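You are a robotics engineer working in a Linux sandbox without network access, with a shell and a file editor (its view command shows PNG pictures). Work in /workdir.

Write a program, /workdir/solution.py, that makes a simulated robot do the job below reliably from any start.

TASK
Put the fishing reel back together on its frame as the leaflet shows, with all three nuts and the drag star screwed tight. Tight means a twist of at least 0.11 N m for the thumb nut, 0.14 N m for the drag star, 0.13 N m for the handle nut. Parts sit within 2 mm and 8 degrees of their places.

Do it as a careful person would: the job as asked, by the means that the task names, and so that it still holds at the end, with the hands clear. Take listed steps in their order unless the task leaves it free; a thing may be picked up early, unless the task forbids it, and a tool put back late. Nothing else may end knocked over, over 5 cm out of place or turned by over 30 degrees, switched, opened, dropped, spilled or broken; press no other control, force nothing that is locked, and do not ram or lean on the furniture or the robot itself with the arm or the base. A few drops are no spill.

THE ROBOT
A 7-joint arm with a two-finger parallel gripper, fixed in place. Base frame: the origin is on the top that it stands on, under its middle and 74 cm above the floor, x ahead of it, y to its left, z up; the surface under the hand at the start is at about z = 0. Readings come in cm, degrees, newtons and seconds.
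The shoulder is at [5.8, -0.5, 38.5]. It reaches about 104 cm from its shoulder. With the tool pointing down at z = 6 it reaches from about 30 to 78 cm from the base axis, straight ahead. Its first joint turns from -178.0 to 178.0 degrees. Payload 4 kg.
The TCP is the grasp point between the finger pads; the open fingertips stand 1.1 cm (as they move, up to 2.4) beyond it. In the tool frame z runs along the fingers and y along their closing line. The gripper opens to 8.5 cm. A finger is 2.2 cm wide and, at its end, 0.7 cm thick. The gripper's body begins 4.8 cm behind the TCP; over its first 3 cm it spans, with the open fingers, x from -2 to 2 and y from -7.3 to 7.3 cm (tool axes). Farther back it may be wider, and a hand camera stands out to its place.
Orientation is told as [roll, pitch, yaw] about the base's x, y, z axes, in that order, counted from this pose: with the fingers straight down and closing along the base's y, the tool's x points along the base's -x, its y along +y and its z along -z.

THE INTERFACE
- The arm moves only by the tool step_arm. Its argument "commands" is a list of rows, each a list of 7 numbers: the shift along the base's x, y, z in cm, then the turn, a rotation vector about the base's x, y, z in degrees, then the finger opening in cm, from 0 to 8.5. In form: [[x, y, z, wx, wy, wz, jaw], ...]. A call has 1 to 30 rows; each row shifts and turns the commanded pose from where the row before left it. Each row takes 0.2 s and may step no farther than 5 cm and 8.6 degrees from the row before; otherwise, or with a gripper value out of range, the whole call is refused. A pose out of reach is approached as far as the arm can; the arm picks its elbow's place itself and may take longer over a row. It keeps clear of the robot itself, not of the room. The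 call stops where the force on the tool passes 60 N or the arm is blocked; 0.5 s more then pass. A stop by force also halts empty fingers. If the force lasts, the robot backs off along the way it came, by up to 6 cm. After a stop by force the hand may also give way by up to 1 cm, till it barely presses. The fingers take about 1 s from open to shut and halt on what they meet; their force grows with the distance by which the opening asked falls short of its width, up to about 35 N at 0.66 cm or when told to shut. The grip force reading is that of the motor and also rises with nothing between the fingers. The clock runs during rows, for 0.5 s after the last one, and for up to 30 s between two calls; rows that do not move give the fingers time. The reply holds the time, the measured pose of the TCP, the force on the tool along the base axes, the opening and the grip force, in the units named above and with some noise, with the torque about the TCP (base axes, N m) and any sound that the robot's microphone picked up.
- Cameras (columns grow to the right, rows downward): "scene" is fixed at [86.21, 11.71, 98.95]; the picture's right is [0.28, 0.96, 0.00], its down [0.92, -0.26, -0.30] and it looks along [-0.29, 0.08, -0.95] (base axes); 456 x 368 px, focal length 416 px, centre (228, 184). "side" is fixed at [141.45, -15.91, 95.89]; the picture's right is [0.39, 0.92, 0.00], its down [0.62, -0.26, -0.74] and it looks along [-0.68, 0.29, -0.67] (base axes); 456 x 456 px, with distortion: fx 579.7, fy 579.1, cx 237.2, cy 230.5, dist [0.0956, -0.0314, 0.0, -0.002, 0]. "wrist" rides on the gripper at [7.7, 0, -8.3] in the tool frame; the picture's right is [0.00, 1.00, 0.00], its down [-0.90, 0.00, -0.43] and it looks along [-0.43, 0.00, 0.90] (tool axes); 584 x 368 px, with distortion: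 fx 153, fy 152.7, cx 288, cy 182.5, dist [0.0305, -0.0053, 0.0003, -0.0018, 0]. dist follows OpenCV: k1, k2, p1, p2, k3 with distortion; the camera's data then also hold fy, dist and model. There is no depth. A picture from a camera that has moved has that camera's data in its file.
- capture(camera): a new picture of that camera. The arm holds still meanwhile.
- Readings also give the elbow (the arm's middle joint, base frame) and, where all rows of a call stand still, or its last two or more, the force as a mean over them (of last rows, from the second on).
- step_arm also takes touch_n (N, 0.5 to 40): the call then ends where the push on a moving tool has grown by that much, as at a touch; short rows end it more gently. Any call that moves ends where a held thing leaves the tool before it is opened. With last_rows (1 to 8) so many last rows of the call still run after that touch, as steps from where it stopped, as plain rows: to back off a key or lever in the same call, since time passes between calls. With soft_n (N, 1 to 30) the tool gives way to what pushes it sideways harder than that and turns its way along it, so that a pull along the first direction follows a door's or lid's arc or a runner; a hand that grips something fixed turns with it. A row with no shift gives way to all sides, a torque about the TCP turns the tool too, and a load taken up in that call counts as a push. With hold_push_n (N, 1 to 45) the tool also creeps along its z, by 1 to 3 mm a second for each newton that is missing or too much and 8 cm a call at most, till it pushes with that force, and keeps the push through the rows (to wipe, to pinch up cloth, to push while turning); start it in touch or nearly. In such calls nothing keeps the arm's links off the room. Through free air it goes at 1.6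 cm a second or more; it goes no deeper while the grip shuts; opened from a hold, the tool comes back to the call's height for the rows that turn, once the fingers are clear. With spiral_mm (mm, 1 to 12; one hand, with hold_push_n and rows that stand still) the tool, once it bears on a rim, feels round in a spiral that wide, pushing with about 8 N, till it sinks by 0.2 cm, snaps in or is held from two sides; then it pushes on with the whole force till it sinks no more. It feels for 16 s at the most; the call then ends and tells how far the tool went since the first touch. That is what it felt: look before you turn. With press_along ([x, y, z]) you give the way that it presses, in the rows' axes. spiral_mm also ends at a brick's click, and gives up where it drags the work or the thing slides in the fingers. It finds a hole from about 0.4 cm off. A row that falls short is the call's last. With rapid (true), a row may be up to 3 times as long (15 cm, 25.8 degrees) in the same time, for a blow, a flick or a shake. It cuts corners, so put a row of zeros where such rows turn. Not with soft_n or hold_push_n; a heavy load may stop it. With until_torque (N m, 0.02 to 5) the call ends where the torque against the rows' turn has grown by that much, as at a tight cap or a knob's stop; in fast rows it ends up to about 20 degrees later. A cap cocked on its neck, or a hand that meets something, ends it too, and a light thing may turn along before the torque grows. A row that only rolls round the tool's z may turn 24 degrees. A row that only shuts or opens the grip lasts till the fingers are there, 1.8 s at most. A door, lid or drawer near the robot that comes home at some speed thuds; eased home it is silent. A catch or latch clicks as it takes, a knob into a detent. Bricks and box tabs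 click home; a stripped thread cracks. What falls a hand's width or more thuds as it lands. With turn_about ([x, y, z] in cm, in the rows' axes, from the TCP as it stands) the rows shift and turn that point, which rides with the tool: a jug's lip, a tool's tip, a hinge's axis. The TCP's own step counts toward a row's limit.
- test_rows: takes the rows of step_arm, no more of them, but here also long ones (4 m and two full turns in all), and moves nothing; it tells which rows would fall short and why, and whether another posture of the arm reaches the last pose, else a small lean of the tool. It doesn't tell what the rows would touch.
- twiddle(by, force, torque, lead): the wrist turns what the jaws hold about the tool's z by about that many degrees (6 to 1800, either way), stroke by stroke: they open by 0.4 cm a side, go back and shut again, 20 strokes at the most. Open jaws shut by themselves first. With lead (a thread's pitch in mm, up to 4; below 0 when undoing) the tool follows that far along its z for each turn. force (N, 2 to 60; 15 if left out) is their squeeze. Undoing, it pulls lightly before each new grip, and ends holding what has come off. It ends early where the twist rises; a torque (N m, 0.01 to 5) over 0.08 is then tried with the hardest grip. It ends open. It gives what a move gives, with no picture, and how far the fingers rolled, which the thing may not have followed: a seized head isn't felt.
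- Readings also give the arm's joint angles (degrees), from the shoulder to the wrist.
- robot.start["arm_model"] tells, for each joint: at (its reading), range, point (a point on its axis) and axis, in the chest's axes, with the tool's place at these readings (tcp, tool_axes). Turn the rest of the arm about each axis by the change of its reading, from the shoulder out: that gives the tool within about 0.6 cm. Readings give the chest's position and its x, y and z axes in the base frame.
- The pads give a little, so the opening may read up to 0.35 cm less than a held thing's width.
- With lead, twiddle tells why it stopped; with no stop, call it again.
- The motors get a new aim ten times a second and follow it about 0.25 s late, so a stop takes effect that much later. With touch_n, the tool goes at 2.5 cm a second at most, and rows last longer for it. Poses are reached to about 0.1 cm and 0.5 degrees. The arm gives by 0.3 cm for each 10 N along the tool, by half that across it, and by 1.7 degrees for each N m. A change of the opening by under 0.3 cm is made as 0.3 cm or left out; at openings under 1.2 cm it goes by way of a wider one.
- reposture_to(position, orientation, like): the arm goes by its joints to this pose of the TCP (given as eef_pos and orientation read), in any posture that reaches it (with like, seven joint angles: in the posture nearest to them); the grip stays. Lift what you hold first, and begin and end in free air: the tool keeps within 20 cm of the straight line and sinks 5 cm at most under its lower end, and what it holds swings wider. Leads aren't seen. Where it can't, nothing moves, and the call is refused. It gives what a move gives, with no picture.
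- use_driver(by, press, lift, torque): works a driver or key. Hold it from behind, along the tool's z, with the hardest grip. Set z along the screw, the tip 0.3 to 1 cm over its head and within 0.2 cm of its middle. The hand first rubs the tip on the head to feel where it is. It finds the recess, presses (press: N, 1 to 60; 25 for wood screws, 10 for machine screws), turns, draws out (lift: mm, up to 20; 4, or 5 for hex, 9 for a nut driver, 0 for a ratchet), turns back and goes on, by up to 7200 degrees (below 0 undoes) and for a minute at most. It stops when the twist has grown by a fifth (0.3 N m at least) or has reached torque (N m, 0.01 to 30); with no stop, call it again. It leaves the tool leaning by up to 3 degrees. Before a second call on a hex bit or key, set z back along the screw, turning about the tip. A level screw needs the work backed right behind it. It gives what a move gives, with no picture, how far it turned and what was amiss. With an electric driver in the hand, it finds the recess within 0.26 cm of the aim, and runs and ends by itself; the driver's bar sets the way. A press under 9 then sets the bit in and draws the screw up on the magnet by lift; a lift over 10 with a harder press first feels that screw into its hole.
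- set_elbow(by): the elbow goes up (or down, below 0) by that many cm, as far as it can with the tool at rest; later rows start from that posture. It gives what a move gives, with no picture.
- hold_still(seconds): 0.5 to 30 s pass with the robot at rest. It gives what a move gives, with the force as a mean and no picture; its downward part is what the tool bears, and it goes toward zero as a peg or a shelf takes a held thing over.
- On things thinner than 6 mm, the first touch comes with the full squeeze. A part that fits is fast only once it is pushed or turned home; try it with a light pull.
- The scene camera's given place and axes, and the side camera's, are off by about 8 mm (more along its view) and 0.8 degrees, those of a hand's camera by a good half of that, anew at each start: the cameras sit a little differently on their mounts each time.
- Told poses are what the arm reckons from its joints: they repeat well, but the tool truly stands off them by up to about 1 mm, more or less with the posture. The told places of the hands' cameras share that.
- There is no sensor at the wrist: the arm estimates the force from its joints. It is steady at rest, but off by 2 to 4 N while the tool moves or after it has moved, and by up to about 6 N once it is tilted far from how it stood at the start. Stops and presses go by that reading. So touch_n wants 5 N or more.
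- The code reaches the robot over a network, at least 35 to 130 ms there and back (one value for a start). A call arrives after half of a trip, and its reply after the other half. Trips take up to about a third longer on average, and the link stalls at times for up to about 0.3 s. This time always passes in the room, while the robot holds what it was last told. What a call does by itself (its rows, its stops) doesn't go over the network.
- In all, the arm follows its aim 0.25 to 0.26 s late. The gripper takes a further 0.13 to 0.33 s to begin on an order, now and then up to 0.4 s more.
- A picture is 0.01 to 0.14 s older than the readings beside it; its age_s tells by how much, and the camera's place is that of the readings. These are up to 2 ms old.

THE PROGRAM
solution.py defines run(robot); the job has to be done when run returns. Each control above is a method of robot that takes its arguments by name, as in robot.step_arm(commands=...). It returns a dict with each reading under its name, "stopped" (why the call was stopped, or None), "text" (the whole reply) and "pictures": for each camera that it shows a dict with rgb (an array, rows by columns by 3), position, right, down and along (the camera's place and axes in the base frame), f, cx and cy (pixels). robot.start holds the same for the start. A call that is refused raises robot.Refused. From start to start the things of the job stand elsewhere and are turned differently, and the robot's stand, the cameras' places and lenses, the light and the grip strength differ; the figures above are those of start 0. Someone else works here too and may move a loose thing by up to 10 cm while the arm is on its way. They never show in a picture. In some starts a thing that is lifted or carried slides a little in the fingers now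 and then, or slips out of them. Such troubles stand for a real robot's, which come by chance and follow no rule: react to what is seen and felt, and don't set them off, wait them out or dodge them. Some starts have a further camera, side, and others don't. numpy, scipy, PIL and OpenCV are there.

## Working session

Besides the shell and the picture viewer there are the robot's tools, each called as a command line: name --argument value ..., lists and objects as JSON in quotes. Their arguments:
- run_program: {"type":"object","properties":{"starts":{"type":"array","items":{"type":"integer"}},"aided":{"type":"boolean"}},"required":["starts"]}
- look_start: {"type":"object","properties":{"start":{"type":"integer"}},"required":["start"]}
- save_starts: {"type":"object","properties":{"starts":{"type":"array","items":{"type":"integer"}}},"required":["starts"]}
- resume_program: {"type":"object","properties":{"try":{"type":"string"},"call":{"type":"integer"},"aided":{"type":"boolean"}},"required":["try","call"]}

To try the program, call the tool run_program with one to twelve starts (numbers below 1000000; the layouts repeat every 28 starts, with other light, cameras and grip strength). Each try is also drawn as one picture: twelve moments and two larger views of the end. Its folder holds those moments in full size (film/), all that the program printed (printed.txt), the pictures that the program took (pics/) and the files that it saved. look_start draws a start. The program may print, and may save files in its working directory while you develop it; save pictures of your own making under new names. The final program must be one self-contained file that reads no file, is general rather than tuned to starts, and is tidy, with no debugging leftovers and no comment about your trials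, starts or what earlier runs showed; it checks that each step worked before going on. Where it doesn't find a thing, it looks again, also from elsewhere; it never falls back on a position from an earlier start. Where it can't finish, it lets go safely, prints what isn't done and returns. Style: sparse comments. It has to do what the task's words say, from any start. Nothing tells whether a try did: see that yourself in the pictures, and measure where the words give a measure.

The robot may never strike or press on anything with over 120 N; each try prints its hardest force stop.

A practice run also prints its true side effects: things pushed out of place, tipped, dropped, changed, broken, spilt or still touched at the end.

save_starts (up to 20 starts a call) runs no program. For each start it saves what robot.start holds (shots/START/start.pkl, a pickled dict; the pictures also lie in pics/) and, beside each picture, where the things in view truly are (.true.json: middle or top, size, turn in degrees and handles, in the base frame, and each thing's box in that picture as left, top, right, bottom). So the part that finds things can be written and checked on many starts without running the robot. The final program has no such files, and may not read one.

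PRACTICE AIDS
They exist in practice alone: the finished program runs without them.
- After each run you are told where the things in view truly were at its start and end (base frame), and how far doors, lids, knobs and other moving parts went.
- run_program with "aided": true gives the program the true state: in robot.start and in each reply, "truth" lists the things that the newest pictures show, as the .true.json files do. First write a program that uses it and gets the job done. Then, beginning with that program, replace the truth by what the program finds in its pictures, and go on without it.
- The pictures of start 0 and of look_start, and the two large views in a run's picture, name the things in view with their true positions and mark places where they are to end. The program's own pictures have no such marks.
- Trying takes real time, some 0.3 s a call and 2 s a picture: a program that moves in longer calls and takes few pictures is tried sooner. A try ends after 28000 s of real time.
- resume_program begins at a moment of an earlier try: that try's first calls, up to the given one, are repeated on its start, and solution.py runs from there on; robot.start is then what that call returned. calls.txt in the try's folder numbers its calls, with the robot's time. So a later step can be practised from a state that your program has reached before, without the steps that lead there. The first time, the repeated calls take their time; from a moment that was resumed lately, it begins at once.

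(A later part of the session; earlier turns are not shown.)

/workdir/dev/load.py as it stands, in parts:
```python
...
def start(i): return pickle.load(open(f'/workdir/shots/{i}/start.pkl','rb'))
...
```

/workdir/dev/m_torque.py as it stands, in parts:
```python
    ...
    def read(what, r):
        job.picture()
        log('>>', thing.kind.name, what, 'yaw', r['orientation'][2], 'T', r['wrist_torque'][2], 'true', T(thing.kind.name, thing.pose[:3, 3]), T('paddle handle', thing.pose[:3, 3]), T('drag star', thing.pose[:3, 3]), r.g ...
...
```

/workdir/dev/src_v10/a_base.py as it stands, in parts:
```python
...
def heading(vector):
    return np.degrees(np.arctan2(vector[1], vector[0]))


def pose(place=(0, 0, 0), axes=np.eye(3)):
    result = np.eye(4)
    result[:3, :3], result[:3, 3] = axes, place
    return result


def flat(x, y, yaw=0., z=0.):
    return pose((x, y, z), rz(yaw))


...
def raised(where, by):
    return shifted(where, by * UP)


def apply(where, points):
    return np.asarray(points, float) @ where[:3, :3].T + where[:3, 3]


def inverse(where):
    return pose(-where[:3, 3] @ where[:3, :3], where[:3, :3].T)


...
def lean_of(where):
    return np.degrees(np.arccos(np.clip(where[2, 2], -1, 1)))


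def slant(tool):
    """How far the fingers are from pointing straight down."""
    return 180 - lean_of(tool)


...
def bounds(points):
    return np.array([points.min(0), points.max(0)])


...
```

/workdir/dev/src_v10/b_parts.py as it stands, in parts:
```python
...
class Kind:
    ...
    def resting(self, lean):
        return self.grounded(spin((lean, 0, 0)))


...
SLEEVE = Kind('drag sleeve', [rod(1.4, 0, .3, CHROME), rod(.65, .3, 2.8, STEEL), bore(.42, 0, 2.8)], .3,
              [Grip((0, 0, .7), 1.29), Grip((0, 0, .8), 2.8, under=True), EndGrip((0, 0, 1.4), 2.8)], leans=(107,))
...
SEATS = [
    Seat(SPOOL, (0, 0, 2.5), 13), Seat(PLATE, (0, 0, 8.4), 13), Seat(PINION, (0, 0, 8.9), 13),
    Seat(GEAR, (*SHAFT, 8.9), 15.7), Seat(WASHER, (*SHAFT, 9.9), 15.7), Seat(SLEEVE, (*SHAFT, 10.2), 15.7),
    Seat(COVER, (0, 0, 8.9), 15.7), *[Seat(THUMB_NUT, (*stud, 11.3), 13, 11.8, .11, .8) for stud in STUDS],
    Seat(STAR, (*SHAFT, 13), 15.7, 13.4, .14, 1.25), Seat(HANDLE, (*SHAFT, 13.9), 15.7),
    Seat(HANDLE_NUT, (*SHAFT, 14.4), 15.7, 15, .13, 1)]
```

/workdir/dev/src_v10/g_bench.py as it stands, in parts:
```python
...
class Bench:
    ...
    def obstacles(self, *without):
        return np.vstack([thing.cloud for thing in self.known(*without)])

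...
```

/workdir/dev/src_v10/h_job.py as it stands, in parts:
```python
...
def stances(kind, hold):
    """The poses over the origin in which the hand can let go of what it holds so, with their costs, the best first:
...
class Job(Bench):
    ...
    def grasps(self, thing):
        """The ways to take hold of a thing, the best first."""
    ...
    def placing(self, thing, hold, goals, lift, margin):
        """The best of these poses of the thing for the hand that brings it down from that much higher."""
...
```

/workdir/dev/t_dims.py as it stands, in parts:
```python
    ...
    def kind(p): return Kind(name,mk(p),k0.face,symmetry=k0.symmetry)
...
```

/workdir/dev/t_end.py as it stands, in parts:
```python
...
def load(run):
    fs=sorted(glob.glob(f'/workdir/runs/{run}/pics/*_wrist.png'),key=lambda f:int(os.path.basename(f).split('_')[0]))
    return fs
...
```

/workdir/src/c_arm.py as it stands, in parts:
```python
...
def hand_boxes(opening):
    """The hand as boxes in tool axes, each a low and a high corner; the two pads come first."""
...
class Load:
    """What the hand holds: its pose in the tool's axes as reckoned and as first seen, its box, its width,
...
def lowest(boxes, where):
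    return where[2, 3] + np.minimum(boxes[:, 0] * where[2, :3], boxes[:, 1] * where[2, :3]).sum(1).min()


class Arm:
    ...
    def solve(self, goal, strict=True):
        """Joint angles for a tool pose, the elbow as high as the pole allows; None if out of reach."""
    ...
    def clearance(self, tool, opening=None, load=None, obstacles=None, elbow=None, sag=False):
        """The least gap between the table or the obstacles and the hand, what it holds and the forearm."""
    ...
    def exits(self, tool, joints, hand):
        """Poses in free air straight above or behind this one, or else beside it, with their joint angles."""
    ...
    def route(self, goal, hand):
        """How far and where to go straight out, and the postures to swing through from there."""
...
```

run_program --starts '[258,259,260,261,262,263,264,265,266,267,268,269]'

```text
start 258: the program ran to its end; ended at 1810 s after 632 calls; force stops 0; side effects: none; picture: runs/038_start258/film.png
truly, at the start (base frame, cm): line spool middle [44.1, -3.1, 4.1], turned 180.0 degrees; bridge plate middle [57.3, -36.4, 3.7], turned -78.0 degrees; pinion middle [80.0, -9.7, 0.7], turned 59.0 degrees; main gear middle [73.3, -21.0, 0.5], turned 140.0 degrees; drag washer middle [76.9, -13.4, 1.7], turned 144.0 degrees; drag sleeve middle [32.5, 16.0, 1.4], turned -18.0 degrees; side cover middle [25.8, 29.4, 1.9], turned -31.0 degrees; paddle handle middle [71.3, 5.9, 1.6], turned -43.0 degrees; thumb nut middle [19.7, 5.3, 0.8], turned -39.0 degrees; thumb nut middle [63.0, -14.2, 0.8], turned -132.0 degrees; drag star middle [40.3, 18.0, 0.5], turned 52.0 degrees; handle nut middle [44.3, 10.0, 0.9], turned -8.0 degrees
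truly, at the end (base frame, cm): line spool middle [57.3, -6.4, 6.6], turned 150.0 degrees; bridge plate middle [57.6, -6.1, 12.1], turned 135.0 degrees; pinion middle [57.3, -6.4, 9.6], turned -136.0 degrees; main gear middle [59.3, -4.5, 9.4], turned -170.0 degrees; drag washer middle [59.3, -4.5, 10.1], turned 163.0 degrees; drag sleeve middle [59.3, -4.5, 11.6], turned -79.0 degrees; side cover middle [57.5, -6.1, 10.7], turned 135.0 degrees; paddle handle middle [59.2, -4.5, 15.5], turned -45.0 degrees; thumb nut middle [54.3, -4.3, 12.0], turned -79.0 degrees; thumb nut middle [59.4, -9.3, 12.0], turned -157.0 degrees; drag star middle [59.3, -4.5, 13.5], turned 15.0 degrees; handle nut middle [59.3, -4.5, 15.3], turned -34.0 degrees; leaflet middle [28.2, -23.5, 13.3], turned 140.0 degrees; washer peg middle [76.9, -13.4, 1.1], turned 144.0 degrees; spool block middle [65.0, -25.5, 0.7], turned 135.0 degrees
Trying again, as the pinion slid in the fingers.
The pinion slipped out of the fingers; looking for it.
Trying again, as the grip missed the pinion.
Trying again, as the grip missed the pinion.
The reel is assembled, with its nuts and the drag star tight.

start 259: the program ran to its end; ended at 458 s after 193 calls; force stops 0; side effects: none; picture: runs/038_start259/film.png
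truly, at the start (base frame, cm): line spool middle [29.1, 28.0, 4.1], turned -128.0 degrees; bridge plate middle [33.4, 46.5, 3.7], turned -147.0 degrees; pinion middle [38.5, 15.8, 0.7], turned 26.0 degrees; main gear middle [15.6, 50.6, 0.5], turned 110.0 degrees; drag washer middle [11.1, 29.4, 1.7], turned 2.0 degrees; drag sleeve middle [17.4, 29.6, 1.4], turned -27.0 degrees; side cover middle [77.6, 37.1, 1.9], turned 144.0 degrees; paddle handle middle [77.9, 16.6, 1.6], turned -99.0 degrees; thumb nut middle [30.4, 35.4, 0.8], turned -34.0 degrees; thumb nut middle [50.5, 9.9, 0.8], turned 106.0 degrees; drag star middle [61.0, 38.6, 0.5], turned 108.0 degrees; handle nut middle [47.0, 50.7, 0.9], turned 134.0 degrees
truly, at the end (base frame, cm): line spool middle [40.0, 34.0, 6.6], turned -157.0 degrees; bridge plate middle [39.9, 33.6, 12.1], turned -1.0 degrees; pinion middle [39.9, 34.1, 9.6], turned 57.0 degrees; main gear middle [39.9, 31.3, 9.4], turned 127.0 degrees; drag washer middle [39.9, 31.3, 10.1], turned -27.0 degrees; drag sleeve middle [24.6, 34.1, 1.0], turned 8.0 degrees; side cover middle [77.6, 37.1, 1.9], turned 144.0 degrees; paddle handle middle [77.9, 16.6, 1.6], turned -99.0 degrees; thumb nut middle [30.4, 35.4, 0.8], turned -34.0 degrees; thumb nut middle [50.5, 9.9, 0.8], turned 106.0 degrees; drag star middle [61.0, 38.6, 0.5], turned 108.0 degrees; handle nut middle [47.0, 50.7, 0.9], turned 134.0 degrees; spool block middle [21.0, 42.0, 0.7], turned 0.0 degrees; washer peg middle [11.1, 29.4, 1.1], turned 2.0 degrees; leaflet middle [33.0, 66.4, 13.3], turned -3.0 degrees
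The drag sleeve slipped out of the fingers; looking for it.
Stopped: there is no free spot on the table for the drag sleeve. Not done: drag sleeve, side cover, thumb nut, thumb nut, drag star, paddle handle, handle nut.

start 260: the program ran to its end; ended at 1682 s after 546 calls; force stops 0; side effects: none; picture: runs/038_start260/film.png
truly, at the start (base frame, cm): line spool middle [12.5, 53.7, 4.1], turned 79.0 degrees; bridge plate middle [17.7, 24.7, 3.7], turned 101.0 degrees; pinion middle [29.3, 40.1, 0.7], turned 46.0 degrees; main gear middle [31.6, 23.8, 0.5], turned -155.0 degrees; drag washer middle [12.1, 36.8, 1.7], turned 30.0 degrees; drag sleeve middle [85.2, 24.7, 1.4], turned -59.0 degrees; side cover middle [58.0, 39.2, 1.9], turned 134.0 degrees; paddle handle middle [50.6, 15.8, 1.6], turned 49.0 degrees; thumb nut middle [52.8, 24.0, 0.8], turned -12.0 degrees; thumb nut middle [56.5, 29.8, 0.8], turned 0.0 degrees; drag star middle [81.1, 51.5, 0.5], turned -37.0 degrees; handle nut middle [63.7, 22.0, 0.9], turned 126.0 degrees; spool block middle [21.0, 42.0, 0.7], turned 0.0 degrees; leaflet middle [51.5, 63.6, 13.3], turned 7.0 degrees; washer peg middle [12.1, 36.8, 1.1], turned 30.0 degrees
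truly, at the end (base frame, cm): line spool middle [40.0, 34.0, 6.6], turned 4.0 degrees; bridge plate middle [40.0, 33.6, 12.1], turned 0.0 degrees; pinion middle [40.0, 34.0, 9.6], turned -89.0 degrees; main gear middle [40.0, 31.2, 9.4], turned -123.0 degrees; drag washer middle [40.0, 31.3, 10.1], turned 15.0 degrees; drag sleeve middle [40.1, 31.2, 11.6], turned -83.0 degrees; side cover middle [39.9, 33.6, 10.7], turned 0.0 degrees; paddle handle middle [40.0, 31.2, 15.5], turned 0.0 degrees; thumb nut middle [36.5, 34.6, 12.0], turned -63.0 degrees; thumb nut middle [43.6, 34.6, 12.0], turned 132.0 degrees; drag star middle [40.0, 31.2, 13.5], turned 0.0 degrees; handle nut middle [40.0, 31.2, 15.3], turned 136.0 degrees; spool block middle [21.0, 42.0, 0.7], turned 0.0 degrees; washer peg middle [12.1, 36.8, 1.1], turned 30.0 degrees; leaflet middle [51.5, 63.6, 13.3], turned 7.0 degrees
The thumb nut slipped out of the fingers; looking for it.
Trying again, as the thumb nut has moved.
The reel is assembled, with its nuts and the drag star tight.

start 261: the program ran to its end; ended at 1629 s after 518 calls; force stops 0; side effects: none; picture: runs/038_start261/film.png
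truly, at the start (base frame, cm): line spool middle [75.1, 15.0, 4.1], turned -139.0 degrees; bridge plate middle [44.9, 15.9, 3.7], turned 36.0 degrees; pinion middle [62.2, 21.5, 0.7], turned 28.0 degrees; main gear middle [55.7, -11.6, 0.5], turned -170.0 degrees; drag washer middle [41.5, -11.4, 1.7], turned 59.0 degrees; drag sleeve middle [71.1, 22.5, 1.4], turned 5.0 degrees; side cover middle [69.6, 6.0, 1.9], turned -58.0 degrees; paddle handle middle [80.7, 35.5, 1.6], turned -130.0 degrees; thumb nut middle [76.1, 38.9, 0.8], turned -98.0 degrees; thumb nut middle [63.9, 25.6, 0.8], turned 70.0 degrees; drag star middle [70.0, 36.5, 0.5], turned -152.0 degrees; handle nut middle [77.2, 0.4, 0.9], turned -113.0 degrees; washer peg middle [41.5, -11.4, 1.1], turned 59.0 degrees
truly, at the end (base frame, cm): line spool middle [57.3, 13.5, 6.6], turned -124.0 degrees; bridge plate middle [57.6, 13.2, 12.1], turned 45.0 degrees; pinion middle [57.3, 13.5, 9.6], turned 59.0 degrees; main gear middle [59.2, 11.6, 9.4], turned 139.0 degrees; drag washer middle [59.1, 11.5, 10.1], turned 57.0 degrees; drag sleeve middle [59.1, 11.6, 11.6], turned 1.0 degrees; side cover middle [57.6, 13.2, 10.7], turned 45.0 degrees; paddle handle middle [59.3, 11.5, 15.5], turned -136.0 degrees; thumb nut middle [59.4, 16.4, 12.0], turned -91.0 degrees; thumb nut middle [54.3, 11.4, 12.0], turned 29.0 degrees; drag star middle [59.2, 11.5, 13.5], turned 165.0 degrees; handle nut middle [59.2, 11.5, 15.3], turned -103.0 degrees; leaflet middle [36.2, 31.6, 13.3], turned 44.0 degrees; spool block middle [38.2, 5.7, 0.7], turned 45.0 degrees
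Trying again, as the main gear has moved.
The reel is assembled, with its nuts and the drag star tight.

start 262: the program ran to its end; ended at 1583 s after 519 calls; force stops 0; side effects: none; picture: runs/038_start262/film.png
truly, at the start (base frame, cm): line spool middle [61.5, -9.0, 4.1], turned -152.0 degrees; bridge plate middle [16.8, -22.3, 3.7], turned -128.0 degrees; pinion middle [44.8, -20.1, 0.7], turned -19.0 degrees; main gear middle [52.3, -13.5, 0.5], turned 49.0 degrees; drag washer middle [40.2, -30.3, 1.7], turned 68.0 degrees; drag sleeve middle [39.1, -2.5, 1.4], turned 1.0 degrees; side cover middle [61.4, 9.4, 1.9], turned -49.0 degrees; paddle handle middle [67.6, 20.9, 1.6], turned 84.0 degrees; thumb nut middle [58.2, 24.4, 0.8], turned 32.0 degrees; thumb nut middle [74.8, 33.3, 0.8], turned 124.0 degrees; drag star middle [77.6, 0.4, 0.5], turned -61.0 degrees; handle nut middle [41.5, -12.0, 0.9], turned 91.0 degrees; leaflet middle [34.6, 24.8, 13.3], turned 53.0 degrees
truly, at the end (base frame, cm): line spool middle [50.2, -0.6, 6.6], turned -106.0 degrees; bridge plate middle [50.5, -0.9, 12.1], turned 44.0 degrees; pinion middle [50.2, -0.6, 9.6], turned -35.0 degrees; main gear middle [52.1, -2.5, 9.4], turned 25.0 degrees; drag washer middle [52.1, -2.6, 10.1], turned 92.0 degrees; drag sleeve middle [52.1, -2.6, 11.6], turned -9.0 degrees; side cover middle [50.5, -1.0, 10.7], turned 44.0 degrees; paddle handle middle [52.2, -2.6, 15.5], turned 44.0 degrees; thumb nut middle [52.3, 2.2, 12.0], turned 3.0 degrees; thumb nut middle [47.3, -2.8, 12.0], turned 83.0 degrees; drag star middle [52.1, -2.6, 13.5], turned -75.0 degrees; handle nut middle [52.1, -2.6, 15.3], turned 68.0 degrees; leaflet middle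 [34.6, 24.8, 13.3], turned 53.0 degrees; spool block middle [31.1, -8.5, 0.7], turned 45.0 degrees
Trying again, as the side cover slid in the fingers.
The reel is assembled, with its nuts and the drag star tight.

start 263: the program ran to its end; ended at 1617 s after 552 calls; force stops 0; side effects: none; picture: runs/038_start263/film.png
truly, at the start (base frame, cm): line spool middle [29.0, 12.6, 4.1], turned -3.0 degrees; bridge plate middle [19.4, 38.9, 3.7], turned -57.0 degrees; pinion middle [74.9, 33.8, 0.7], turned -44.0 degrees; main gear middle [49.7, 18.6, 0.5], turned -2.0 degrees; drag washer middle [30.9, 25.0, 1.7], turned -9.0 degrees; drag sleeve middle [67.2, 8.1, 1.4], turned 99.0 degrees; side cover middle [62.9, 42.5, 1.9], turned -43.0 degrees; paddle handle middle [94.7, 22.4, 1.6], turned -150.0 degrees; thumb nut middle [58.1, 21.3, 0.8], turned -41.0 degrees; thumb nut middle [64.6, 25.1, 0.8], turned -165.0 degrees; drag star middle [92.9, 41.1, 0.5], turned 104.0 degrees; handle nut middle [48.2, 37.6, 0.9], turned -123.0 degrees; spool block middle [36.0, 37.0, 0.7], turned 0.0 degrees; washer peg middle [30.9, 25.0, 1.1], turned -9.0 degrees; leaflet middle [50.7, 62.5, 13.3], turned -3.0 degrees
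truly, at the end (base frame, cm): line spool middle [55.0, 29.0, 6.6], turned -3.0 degrees; bridge plate middle [55.0, 28.6, 12.1], turned -1.0 degrees; pinion middle [54.9, 28.9, 9.6], turned 17.0 degrees; main gear middle [54.9, 26.3, 9.4], turned 73.0 degrees; drag washer middle [55.0, 26.2, 10.1], turned -1.0 degrees; drag sleeve middle [54.9, 26.3, 11.6], turned 110.0 degrees; side cover middle [55.0, 28.7, 10.7], turned 0.0 degrees; paddle handle middle [55.0, 26.2, 15.5], turned 180.0 degrees; thumb nut middle [58.6, 29.6, 12.0], turned 2.0 degrees; thumb nut middle [51.5, 29.6, 12.0], turned 152.0 degrees; drag star middle [54.9, 26.3, 13.5], turned -120.0 degrees; handle nut middle [54.9, 26.3, 15.3], turned -156.0 degrees; washer peg middle [30.9, 25.0, 1.1], turned -9.0 degrees; spool block middle [36.0, 37.0, 0.7], turned 0.0 degrees; leaflet middle [50.7, 62.5, 13.3], turned -3.0 degrees
The reel is assembled, with its nuts and the drag star tight.

start 264: the program ran to its end; ended at 1828 s after 617 calls; force stops 0; side effects: none; picture: runs/038_start264/film.png
truly, at the start (base frame, cm): line spool middle [50.0, 37.9, 4.1], turned -82.0 degrees; bridge plate middle [19.5, 52.7, 3.7], turned -90.0 degrees; pinion middle [34.4, 37.3, 0.7], turned -146.0 degrees; main gear middle [48.8, 18.4, 0.5], turned 157.0 degrees; drag washer middle [16.1, 34.6, 1.7], turned 15.0 degrees; drag sleeve middle [72.8, 11.7, 1.4], turned -71.0 degrees; side cover middle [47.4, 8.4, 1.9], turned 61.0 degrees; paddle handle middle [78.0, 38.5, 1.6], turned -128.0 degrees; thumb nut middle [86.6, 15.6, 0.8], turned -136.0 degrees; thumb nut middle [62.6, 23.8, 0.8], turned -8.0 degrees; drag star middle [60.0, 31.2, 0.5], turned 175.0 degrees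; handle nut middle [32.0, 24.0, 0.9], turned -78.0 degrees; spool block middle [26.0, 37.0, 0.7], turned 0.0 degrees; washer peg middle [16.1, 34.6, 1.1], turned 15.0 degrees; leaflet middle [49.3, 61.5, 13.3], turned -6.0 degrees
truly, at the end (base frame, cm): line spool middle [45.0, 29.0, 6.6], turned -113.0 degrees; bridge plate middle [45.1, 28.6, 12.1], turned 0.0 degrees; pinion middle [45.1, 29.0, 9.6], turned 109.0 degrees; main gear middle [45.1, 26.3, 9.4], turned 92.0 degrees; drag washer middle [45.1, 26.3, 10.1], turned -8.0 degrees; drag sleeve middle [45.1, 26.3, 11.6], turned -51.0 degrees; side cover middle [45.0, 28.6, 10.7], turned -1.0 degrees; paddle handle middle [45.0, 26.2, 15.5], turned -1.0 degrees; thumb nut middle [48.6, 29.6, 12.0], turned -164.0 degrees; thumb nut middle [41.5, 29.6, 12.0], turned -72.0 degrees; drag star middle [45.1, 26.3, 13.5], turned 180.0 degrees; handle nut middle [45.1, 26.3, 15.3], turned -119.0 degrees; spool block middle [26.0, 37.0, 0.7], turned 0.0 degrees; washer peg middle [16.1, 34.6, 1.1], turned 15.0 degrees
The pinion slipped out of the fingers; looking for it.
Trying again, as the drag sleeve did not go on.
The reel is assembled, with its nuts and the drag star tight.

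start 265: the program ran to its end; ended at 1576 s after 527 calls; force stops 0; side effects: none; picture: runs/038_start265/film.png
truly, at the start (base frame, cm): line spool middle [37.4, 42.8, 4.1], turned -70.0 degrees; bridge plate middle [-0.7, 37.2, 3.7], turned 79.0 degrees; pinion middle [29.8, 18.9, 0.7], turned -57.0 degrees; main gear middle [28.8, 41.7, 0.5], turned 137.0 degrees; drag washer middle [16.8, 34.7, 1.7], turned -1.0 degrees; drag sleeve middle [72.9, 38.7, 1.4], turned -50.0 degrees; side cover middle [59.8, 39.5, 1.9], turned 7.0 degrees; paddle handle middle [61.4, 9.2, 1.6], turned 68.0 degrees; thumb nut middle [44.1, 22.7, 0.8], turned 89.0 degrees; thumb nut middle [52.6, 26.0, 0.8], turned -100.0 degrees; drag star middle [67.2, 19.1, 0.5], turned -174.0 degrees; handle nut middle [32.8, 26.5, 0.9], turned -169.0 degrees
truly, at the end (base frame, cm): line spool middle [40.0, 33.9, 6.6], turned -115.0 degrees; bridge plate middle [40.0, 33.6, 12.1], turned 0.0 degrees; pinion middle [40.0, 33.9, 9.6], turned -12.0 degrees; main gear middle [40.0, 31.3, 9.4], turned 137.0 degrees; drag washer middle [40.0, 31.4, 10.1], turned -13.0 degrees; drag sleeve middle [40.0, 31.3, 11.6], turned 71.0 degrees; side cover middle [40.0, 33.6, 10.7], turned 0.0 degrees; paddle handle middle [40.1, 31.2, 15.5], turned 180.0 degrees; thumb nut middle [36.4, 34.6, 12.0], turned 139.0 degrees; thumb nut middle [43.5, 34.6, 12.0], turned -125.0 degrees; drag star middle [40.0, 31.3, 13.5], turned -120.0 degrees; handle nut middle [40.0, 31.3, 15.3], turned 131.0 degrees; spool block middle [21.0, 42.0, 0.7], turned 0.0 degrees; washer peg middle [16.8, 34.7, 1.1], turned -1.0 degrees; leaflet middle [49.4, 64.6, 13.3], turned 3.0 degrees
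Trying again, as the drag sleeve slid in the fingers.
Trying again, as the handle nut has moved.
The reel is assembled, with its nuts and the drag star tight.

start 266: the program ran to its end; ended at 1625 s after 540 calls; force stops 0; side effects: none; picture: runs/038_start266/film.png
truly, at the start (base frame, cm): line spool middle [38.3, 30.0, 4.1], turned -60.0 degrees; bridge plate middle [39.8, 17.9, 3.7], turned -135.0 degrees; pinion middle [43.3, 42.3, 0.7], turned 156.0 degrees; main gear middle [27.9, 12.8, 0.5], turned -149.0 degrees; drag washer middle [22.6, 36.0, 1.7], turned 22.0 degrees; drag sleeve middle [48.2, 48.0, 1.4], turned 94.0 degrees; side cover middle [68.3, 19.9, 1.9], turned -4.0 degrees; paddle handle middle [71.5, 43.8, 1.6], turned 23.0 degrees; thumb nut middle [37.8, 37.3, 0.8], turned 53.0 degrees; thumb nut middle [52.0, 41.6, 0.8], turned 51.0 degrees; drag star middle [82.8, 16.8, 0.5], turned -130.0 degrees; handle nut middle [79.2, 24.4, 0.9], turned -62.0 degrees
truly, at the end (base frame, cm): line spool middle [50.0, 33.9, 6.6], turned -90.0 degrees; bridge plate middle [49.9, 33.6, 12.1], turned 0.0 degrees; pinion middle [50.0, 33.9, 9.6], turned 143.0 degrees; main gear middle [50.0, 31.2, 9.4], turned -90.0 degrees; drag washer middle [50.0, 31.3, 10.1], turned 17.0 degrees; drag sleeve middle [50.0, 31.3, 11.6], turned 79.0 degrees; side cover middle [50.0, 33.7, 10.7], turned 0.0 degrees; paddle handle middle [50.0, 31.3, 15.5], turned -1.0 degrees; thumb nut middle [46.5, 34.6, 12.0], turned -20.0 degrees; thumb nut middle [53.6, 34.6, 12.0], turned 15.0 degrees; drag star middle [49.9, 31.3, 13.5], turned -120.0 degrees; handle nut middle [49.9, 31.3, 15.3], turned -47.0 degrees; spool block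 middle [31.0, 42.0, 0.7], turned 0.0 degrees; washer peg middle [22.6, 36.0, 1.1], turned 22.0 degrees
Trying again, as the grip missed the thumb nut.
The reel is assembled, with its nuts and the drag star tight.

start 267: the program ran to its end; ended at 1587 s after 495 calls; force stops 0; side effects: none; picture: runs/038_start267/film.png
truly, at the start (base frame, cm): line spool middle [53.6, 35.3, 4.1], turned 89.0 degrees; bridge plate middle [15.3, 34.4, 3.7], turned -152.0 degrees; pinion middle [39.4, 40.0, 0.7], turned -158.0 degrees; main gear middle [38.9, 32.6, 0.5], turned 170.0 degrees; drag washer middle [13.7, 22.4, 1.7], turned 15.0 degrees; drag sleeve middle [84.6, 21.5, 1.4], turned 45.0 degrees; side cover middle [57.0, -1.1, 1.9], turned 72.0 degrees; paddle handle middle [72.2, 6.5, 1.6], turned -140.0 degrees; thumb nut middle [48.6, 7.5, 0.8], turned 32.0 degrees; thumb nut middle [46.0, 35.6, 0.8], turned 12.0 degrees; drag star middle [71.2, 31.3, 0.5], turned -96.0 degrees; handle nut middle [29.8, 14.8, 0.9], turned 17.0 degrees
truly, at the end (base frame, cm): line spool middle [50.0, 24.0, 6.6], turned 74.0 degrees; bridge plate middle [49.9, 23.6, 12.1], turned -1.0 degrees; pinion middle [49.9, 24.0, 9.6], turned 36.0 degrees; main gear middle [49.9, 21.4, 9.4], turned -147.0 degrees; drag washer middle [49.9, 21.3, 10.1], turned 2.0 degrees; drag sleeve middle [50.0, 21.3, 11.6], turned 82.0 degrees; side cover middle [50.0, 23.6, 10.7], turned 1.0 degrees; paddle handle middle [49.9, 21.2, 15.5], turned 180.0 degrees; thumb nut middle [46.5, 24.6, 12.0], turned -28.0 degrees; thumb nut middle [53.6, 24.6, 12.0], turned -59.0 degrees; drag star middle [49.9, 21.3, 13.5], turned -120.0 degrees; handle nut middle [49.9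, 21.3, 15.3], turned -56.0 degrees; spool block middle [31.0, 32.0, 0.7], turned 0.0 degrees; washer peg middle [13.6, 22.4, 1.1], turned 15.0 degrees; leaflet middle [49.5, 55.4, 13.3], turned 5.0 degrees
The reel is assembled, with its nuts and the drag star tight.

start 268: the program ran to its end; ended at 1506 s after 502 calls; force stops 0; side effects: none; picture: runs/038_start268/film.png
truly, at the start (base frame, cm): line spool middle [44.9, 45.4, 4.1], turned -79.0 degrees; bridge plate middle [39.9, 9.4, 3.7], turned 141.0 degrees; pinion middle [20.6, 43.1, 0.7], turned -134.0 degrees; main gear middle [50.1, 21.0, 0.5], turned -94.0 degrees; drag washer middle [19.7, 31.7, 1.7], turned -36.0 degrees; drag sleeve middle [57.3, 22.2, 1.4], turned 104.0 degrees; side cover middle [57.6, 47.2, 1.9], turned 2.0 degrees; paddle handle middle [82.1, 21.8, 1.6], turned 155.0 degrees; thumb nut middle [38.8, 38.4, 0.8], turned -143.0 degrees; thumb nut middle [77.7, 39.4, 0.8], turned 72.0 degrees; drag star middle [69.4, 23.1, 0.5], turned -158.0 degrees; handle nut middle [67.9, 57.0, 0.9], turned 22.0 degrees
truly, at the end (base frame, cm): line spool middle [50.0, 34.0, 6.6], turned -109.0 degrees; bridge plate middle [50.0, 33.7, 12.1], turned 0.0 degrees; pinion middle [50.0, 34.0, 9.6], turned -121.0 degrees; main gear middle [50.0, 31.3, 9.4], turned -34.0 degrees; drag washer middle [50.0, 31.3, 10.1], turned -48.0 degrees; drag sleeve middle [50.0, 31.3, 11.6], turned 126.0 degrees; side cover middle [49.9, 33.6, 10.7], turned 0.0 degrees; paddle handle middle [50.0, 31.3, 15.5], turned 179.0 degrees; thumb nut middle [46.5, 34.6, 12.0], turned 127.0 degrees; thumb nut middle [53.6, 34.6, 12.0], turned 45.0 degrees; drag star middle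 [50.1, 31.3, 13.5], turned -120.0 degrees; handle nut middle [50.1, 31.3, 15.3], turned -1.0 degrees; spool block middle [31.0, 42.0, 0.7], turned 0.0 degrees; washer peg middle [19.7, 31.7, 1.1], turned -36.0 degrees; leaflet middle [42.3, 67.5, 13.3], turned 2.0 degrees
Trying again, as the grip missed the thumb nut.
The reel is assembled, with its nuts and the drag star tight.

start 269: the program ran to its end; ended at 1527 s after 493 calls; force stops 0; side effects: none; picture: runs/038_start269/film.png
truly, at the start (base frame, cm): line spool middle [62.8, 49.3, 4.1], turned -149.0 degrees; bridge plate middle [78.5, 19.4, 3.7], turned 41.0 degrees; pinion middle [40.0, 21.1, 0.7], turned -94.0 degrees; main gear middle [40.3, 47.8, 0.5], turned -77.0 degrees; drag washer middle [78.2, 47.7, 1.7], turned 143.0 degrees; drag sleeve middle [10.4, 37.9, 1.4], turned 81.0 degrees; side cover middle [30.0, 52.2, 1.9], turned -69.0 degrees; paddle handle middle [28.7, 31.1, 1.6], turned 175.0 degrees; thumb nut middle [27.0, 41.1, 0.8], turned 22.0 degrees; thumb nut middle [13.1, 48.7, 0.8], turned 175.0 degrees; drag star middle [3.9, 43.8, 0.5], turned 116.0 degrees; handle nut middle [60.3, 35.5, 0.9], turned -136.0 degrees; leaflet middle [41.7, 4.1, 13.3], turned -174.0 degrees
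truly, at the end (base frame, cm): line spool middle [45.0, 36.1, 6.6], turned -31.0 degrees; bridge plate middle [45.0, 36.5, 12.1], turned -180.0 degrees; pinion middle [44.9, 36.1, 9.6], turned -37.0 degrees; main gear middle [45.0, 38.7, 9.4], turned -53.0 degrees; drag washer middle [45.0, 38.8, 10.1], turned -133.0 degrees; drag sleeve middle [44.9, 38.8, 11.6], turned 21.0 degrees; side cover middle [45.0, 36.4, 10.7], turned 179.0 degrees; paddle handle middle [44.9, 38.7, 15.5], turned 179.0 degrees; thumb nut middle [48.5, 35.4, 12.0], turned -69.0 degrees; thumb nut middle [41.4, 35.4, 12.0], turned 105.0 degrees; drag star middle [44.9, 38.8, 13.5], turned 0.0 degrees; handle nut middle [44.9, 38.8, 15.3], turned -145.0 degrees; leaflet middle [41.7, 4.1, 13.3], turned -174.0 degrees; spool block middle [64.0, 28.0, 0.7], turned -180.0 degrees
Trying again, as the line spool slid in the fingers.
The reel is assembled, with its nuts and the drag star tight.
```

```bash
cd /workdir; cmp solution.py dev/solution_038.py && cmp solution.py runs/038_start269/solution.py && echo same; tail -45 runs/038_start259/calls.txt | tr '\n' ';'; ls runs/038_start259/pics | grep png | tail -14 | tr '\n' ' '
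```

```text
same
149 328.6 s step_arm;150 329.5 s step_arm;151 334.1 s step_arm;152 335.1 s step_arm;153 336.0 s step_arm;154 338.0 s step_arm;155 342.7 s reposture_to;156 342.8 s capture;157 344.8 s step_arm;158 349.2 s reposture_to;159 349.4 s capture;160 350.3 s step_arm;161 352.5 s step_arm;162 354.0 s step_arm;163 354.1 s capture;164 355.4 s step_arm;165 357.4 s step_arm;166 359.5 s reposture_to;167 364.6 s reposture_to;168 364.8 s capture;169 370.3 s reposture_to;170 370.4 s capture;171 376.0 s reposture_to;172 376.1 s capture;173 383.7 s reposture_to;174 383.9 s capture;175 385.7 s reposture_to;176 385.8 s capture;177 389.2 s reposture_to;178 389.3 s capture;179 409.9 s step_arm;180 412.9 s reposture_to;181 415.4 s reposture_to;182 416.5 s step_arm;183 416.6 s capture;184 417.6 s step_arm;185 418.4 s step_arm;186 419.3 s step_arm;187 420.1 s step_arm;188 422.3 s step_arm;189 423.5 s step_arm;190 423.7 s capture;191 424.8 s step_arm;192 456.0 s step_arm;193 457.7 s step_arm;160_wrist.png 168_wrist.png 173_wrist.png 184_wrist.png 187_wrist.png 192_wrist.png 197_wrist.png 199_wrist.png 202_wrist.png 204_wrist.png 206_wrist.png 208_wrist.png 214_wrist.png 221_wrist.png 
```

View /workdir/runs/038_start259/film.png

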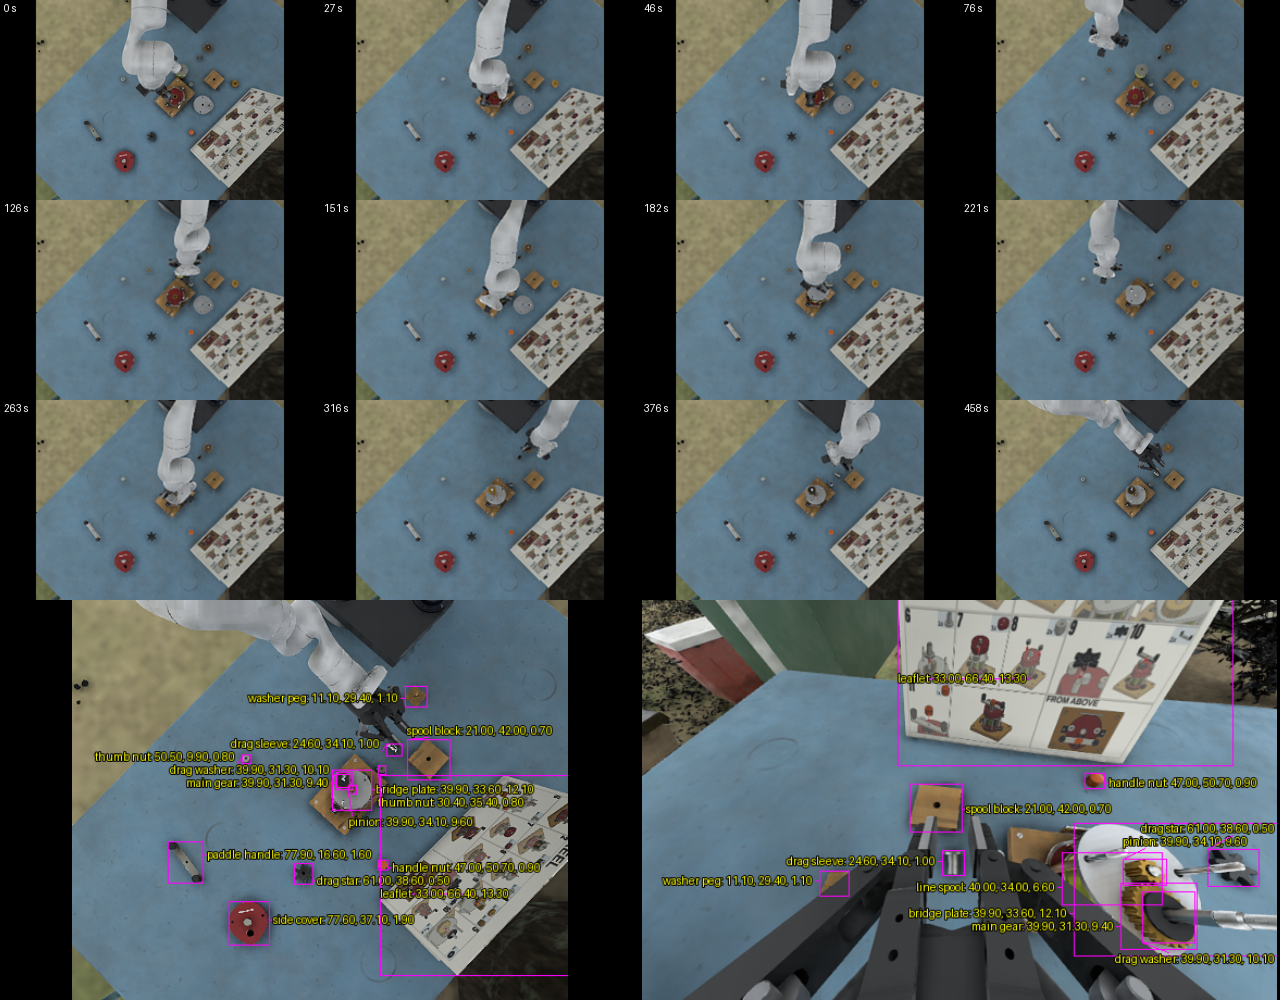

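```bash
cd /workdir; export OMP_NUM_THREADS=1; cat > dev/t_259.py <<'E'
exec(open('/workdir/dev/load.py').read())
class F:
    def __init__(s,st): s.start=st
    class Refused(Exception): pass
st=start(7); job=Job(F(st))
j=json.load(open('/workdir/runs/038_start259/pics/221_wrist.json'))
cam=pose(j['position'],np.array([j['right'],j['down'],j['along']]).T)
U,_,V=np.linalg.svd(cam[:3,:3]); cam[:3,:3]=U@V
tool=cam@inverse(job.lens); print('tool',tool[:3,3],slant(tool),heading(tool[:3,2]),'shoulder',job.arm.shoulder)
job.frame=flat(40,34,0); job.leaflet=flat(33,66.4,-3)
T=job.things
for t,s in zip(T[:5],SEATS): t.pose=job.frame@pose(s.place); t.fitted=True
for i,p in {6:(77.6,37.1,144),7:(30.4,35.4,0),8:(50.5,9.9,0),9:(61,38.6,108),10:(77.9,16.6,-99),11:(47,50.7,0),12:(21,42,0),13:(11.1,29.4,2)}.items(): T[i].pose=flat(*p)
p=T[5]
for yaw in (8,188):
    p.pose=flat(24.6,34.1,yaw)@p.kind.resting(107)
    g=job.grasps(p); print(yaw,[(x.width,round(slant(x.hold)),round(slant(p.pose@x.hold)),round(heading((p.pose@x.hold)[:3,2]))) for x in g[:4]])
    w=p.pose; p.pose=None; a=job.arm
    held=inverse(tool)@w
    slack=max(0,apply(w,SLEEVE.cloud)[:,2].max()-lowest(hand_boxes(1.29)[:2],tool))
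    a.load=Load(held,held,bounds(SLEEVE.cloud),1.29,slack); a.aim=a.tool=raised(tool,1.2); a.joints=a.solve(a.tool,False); a.width=1.29; a.jaw=0
    a.obstacles=job.obstacles(); hand=dict(opening=1.29,load=a.load)
    print('joints',a.joints,'clear',a.clearance(a.tool,**hand),'slack',slack,'hold slant',slant(inverse(held)))
    print('exits',[(l,s[:3,3].round(1)) for l,s,_ in a.exits(a.aim,a.joints,hand)][:5])
    rs=stances(SLEEVE,inverse(held)); print('stances',[(round(c,1),round(lean_of(r)),round(slant(r@inverse(held)))) for c,r in rs[:5]])
    for spot in ((50,0),(45,-10),(55,5),(62,15)):
      for _,rest in rs[:4]:
        goal=job.placing(p,inverse(held),[flat(*spot,y)@rest for y in range(0,360,15)],2+slack,.05)
        if goal is None: print(spot,'no placing'); continue
        t0=time.time()
        try: l,o,legs=a.route(raised(goal,2+slack)@inverse(held),hand); print(spot,'route',l,len(legs),round(time.time()-t0,1))
        except Trouble as e: print(spot,e,round(time.time()-t0,1))
    a.load=None
E
timeout 250 python dev/t_259.py; grep -n "def open_spots" -A14 src/f_search.py
```

```text
tool [24.754 33.089  2.324] 55.20062293755866 97.46362277277557 shoulder [ 5.99  0.01 38.49]
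8 [(1.29, 52, 55, 98), (1.29, 52, 55, 98), (1.29, 52, 55, 98), (1.29, 52, 55, 98)]
joints [ 19.651  78.15    0.    136.241  59.894 -68.097  36.431] clear 0.4988724020131552 slack 2.7419209697537625 hold slant 51.80188582352929
exits [(6, array([24.8, 33.1,  9.5])), (9, array([25.7, 25.8,  8.7])), (18, array([27. , 15.8,  7.8])), (21, array([27.4, 12.9,  8.6])), (24, array([27.8, 10. ,  9.3]))]
stances [(np.float64(0.7), 22, 30), (np.float64(0.9), 28, 24), (np.float64(4.2), 104, 52), (np.float64(4.5), 97, 45), (np.float64(4.9), 90, 38)]
(50, 0) no clear way for the arm 7.6
(50, 0) no clear way for the arm 7.8
(50, 0) no clear way for the arm 7.8
(50, 0) no clear way for the arm 7.8
(45, -10) no clear way for the arm 7.8
(45, -10) no clear way for the arm 7.6
(45, -10) no clear way for the arm 7.1
(45, -10) no clear way for the arm 7.8
(55, 5) no clear way for the arm 7.5
(55, 5) no clear way for the arm 7.4
(55, 5) no clear way for the arm 7.4
(55, 5) no clear way for the arm 6.9
(62, 15) no clear way for the arm 7.0
(62, 15) no clear way for the arm 7.4
(62, 15) no clear way for the arm 5.9
(62, 15) no clear way for the arm 6.8
188 [(1.29, 60, 47, -82), (1.29, 60, 47, -82), (1.29, 60, 47, -82), (1.29, 60, 47, -82)]
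joints [ 19.651  78.15    0.    136.241  59.894 -68.097  36.431] clear 0.49887240201315564 slack 2.741920969753762 hold slant 162.19417447233764
exits [(6, array([24.8, 33.1,  9.5])), (9, array([25.7, 25.8,  8.7])), (18, array([27. , 15.8,  7.8])), (21, array([27.4, 12.9,  8.6])), (24, array([27.8, 10. ,  9.3]))]
stances [(np.float64(4.2), 110, 52), (np.float64(4.2), 102, 60), (np.float64(10.5), 117, 45), (np.float64(10.9), 124, 38), (np.float64(11.3), 132, 30)]
(50, 0) no clear way for the arm 4.7
(50, 0) no clear way for the arm 4.8
(50, 0) no clear way for the arm 5.6
(50, 0) no clear way for the arm 6.6
(45, -10) no clear way for the arm 5.5
(45, -10) no clear way for the arm 5.1
(45, -10) no clear way for the arm 5.5
(45, -10) no clear way for the arm 5.1
(55, 5) no clear way for the arm 5.3
(55, 5) no clear way for the arm 5.4
(55, 5) no clear way for the arm 4.8
(55, 5) no clear way for the arm 5.8
(62, 15) no clear way for the arm 4.8
(62, 15) no clear way for the arm 4.0
(62, 15) no clear way for the arm 5.4
(62, 15) no clear way for the arm 5.8
165:    def open_spots(self):
166-        """Places with much bare table round them."""
167-        room = cv2.distanceTransform((cv2.blur(self.bare, (3, 3)) > .4).astype('u1'), cv2.DIST_L2, 5) * self.STEP
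168-        return list(self.places[::10, ::10][room[::10, ::10] > 7])
169-
170-    def explain(self, pieces):
171-        self.masks = [mask * masked(view, pieces) for view, mask in zip(self.views, self.masks)]
172-
173-    def peaks(self, kind, lean, count=4):
174-        """Places and turns at which the thing's main colour shows, with bare table round it."""
175-        rest, yaws = kind.resting(lean), kind.yaws(lean, 15)
176-        half = np.abs(apply(rest, kind.ends)[:, :2]).max() + 1.8
177-        plans = [top_view(kind, flat(0, 0, yaw) @ rest, half, self.STEP) for yaw in yaws]
178-        main = np.bincount(plans[0][plans[0] > 0]).argmax()
179-        colour, height = kind.colours[main - 1], apply(rest, kind.middle(lean < 45))[2]
```

```bash
cd /workdir; rm -f pics/m.png; python -c "
import cv2,numpy as np
ims=[cv2.imread(f'runs/038_start{i}/film.png')[600:,640:] for i in range(260,270)]
ims=[cv2.resize(m,(480,300),interpolation=cv2.INTER_AREA) for m in ims]+[np.zeros((300,480,3),'u1')]*2
cv2.imwrite('pics/m.png',np.vstack([np.hstack(ims[k:k+3]) for k in range(0,12,3)]))
"; ls runs/038_start269/film
```

```text
00_0s.png
01_32s.png
02_78s.png
03_132s.png
04_180s.png
05_227s.png
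06_340s.png
07_424s.png
08_605s.png
09_810s.png
10_1225s.png
11_1527s.png
```

View /workdir/pics/m.png

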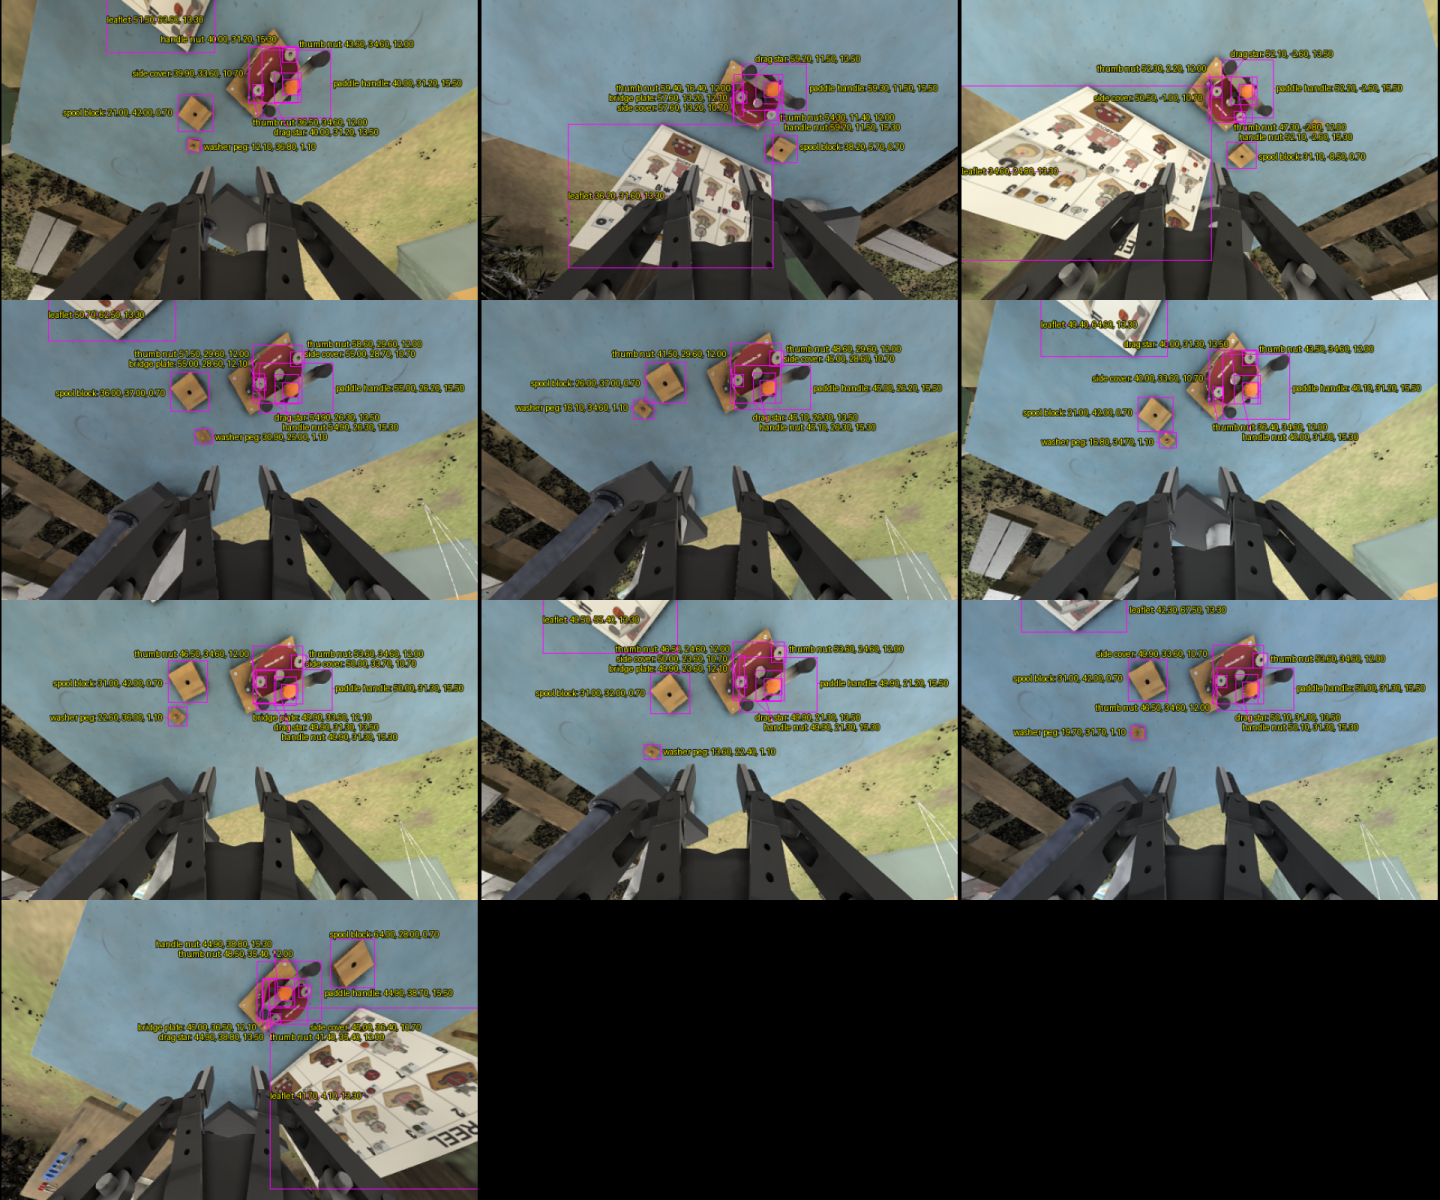

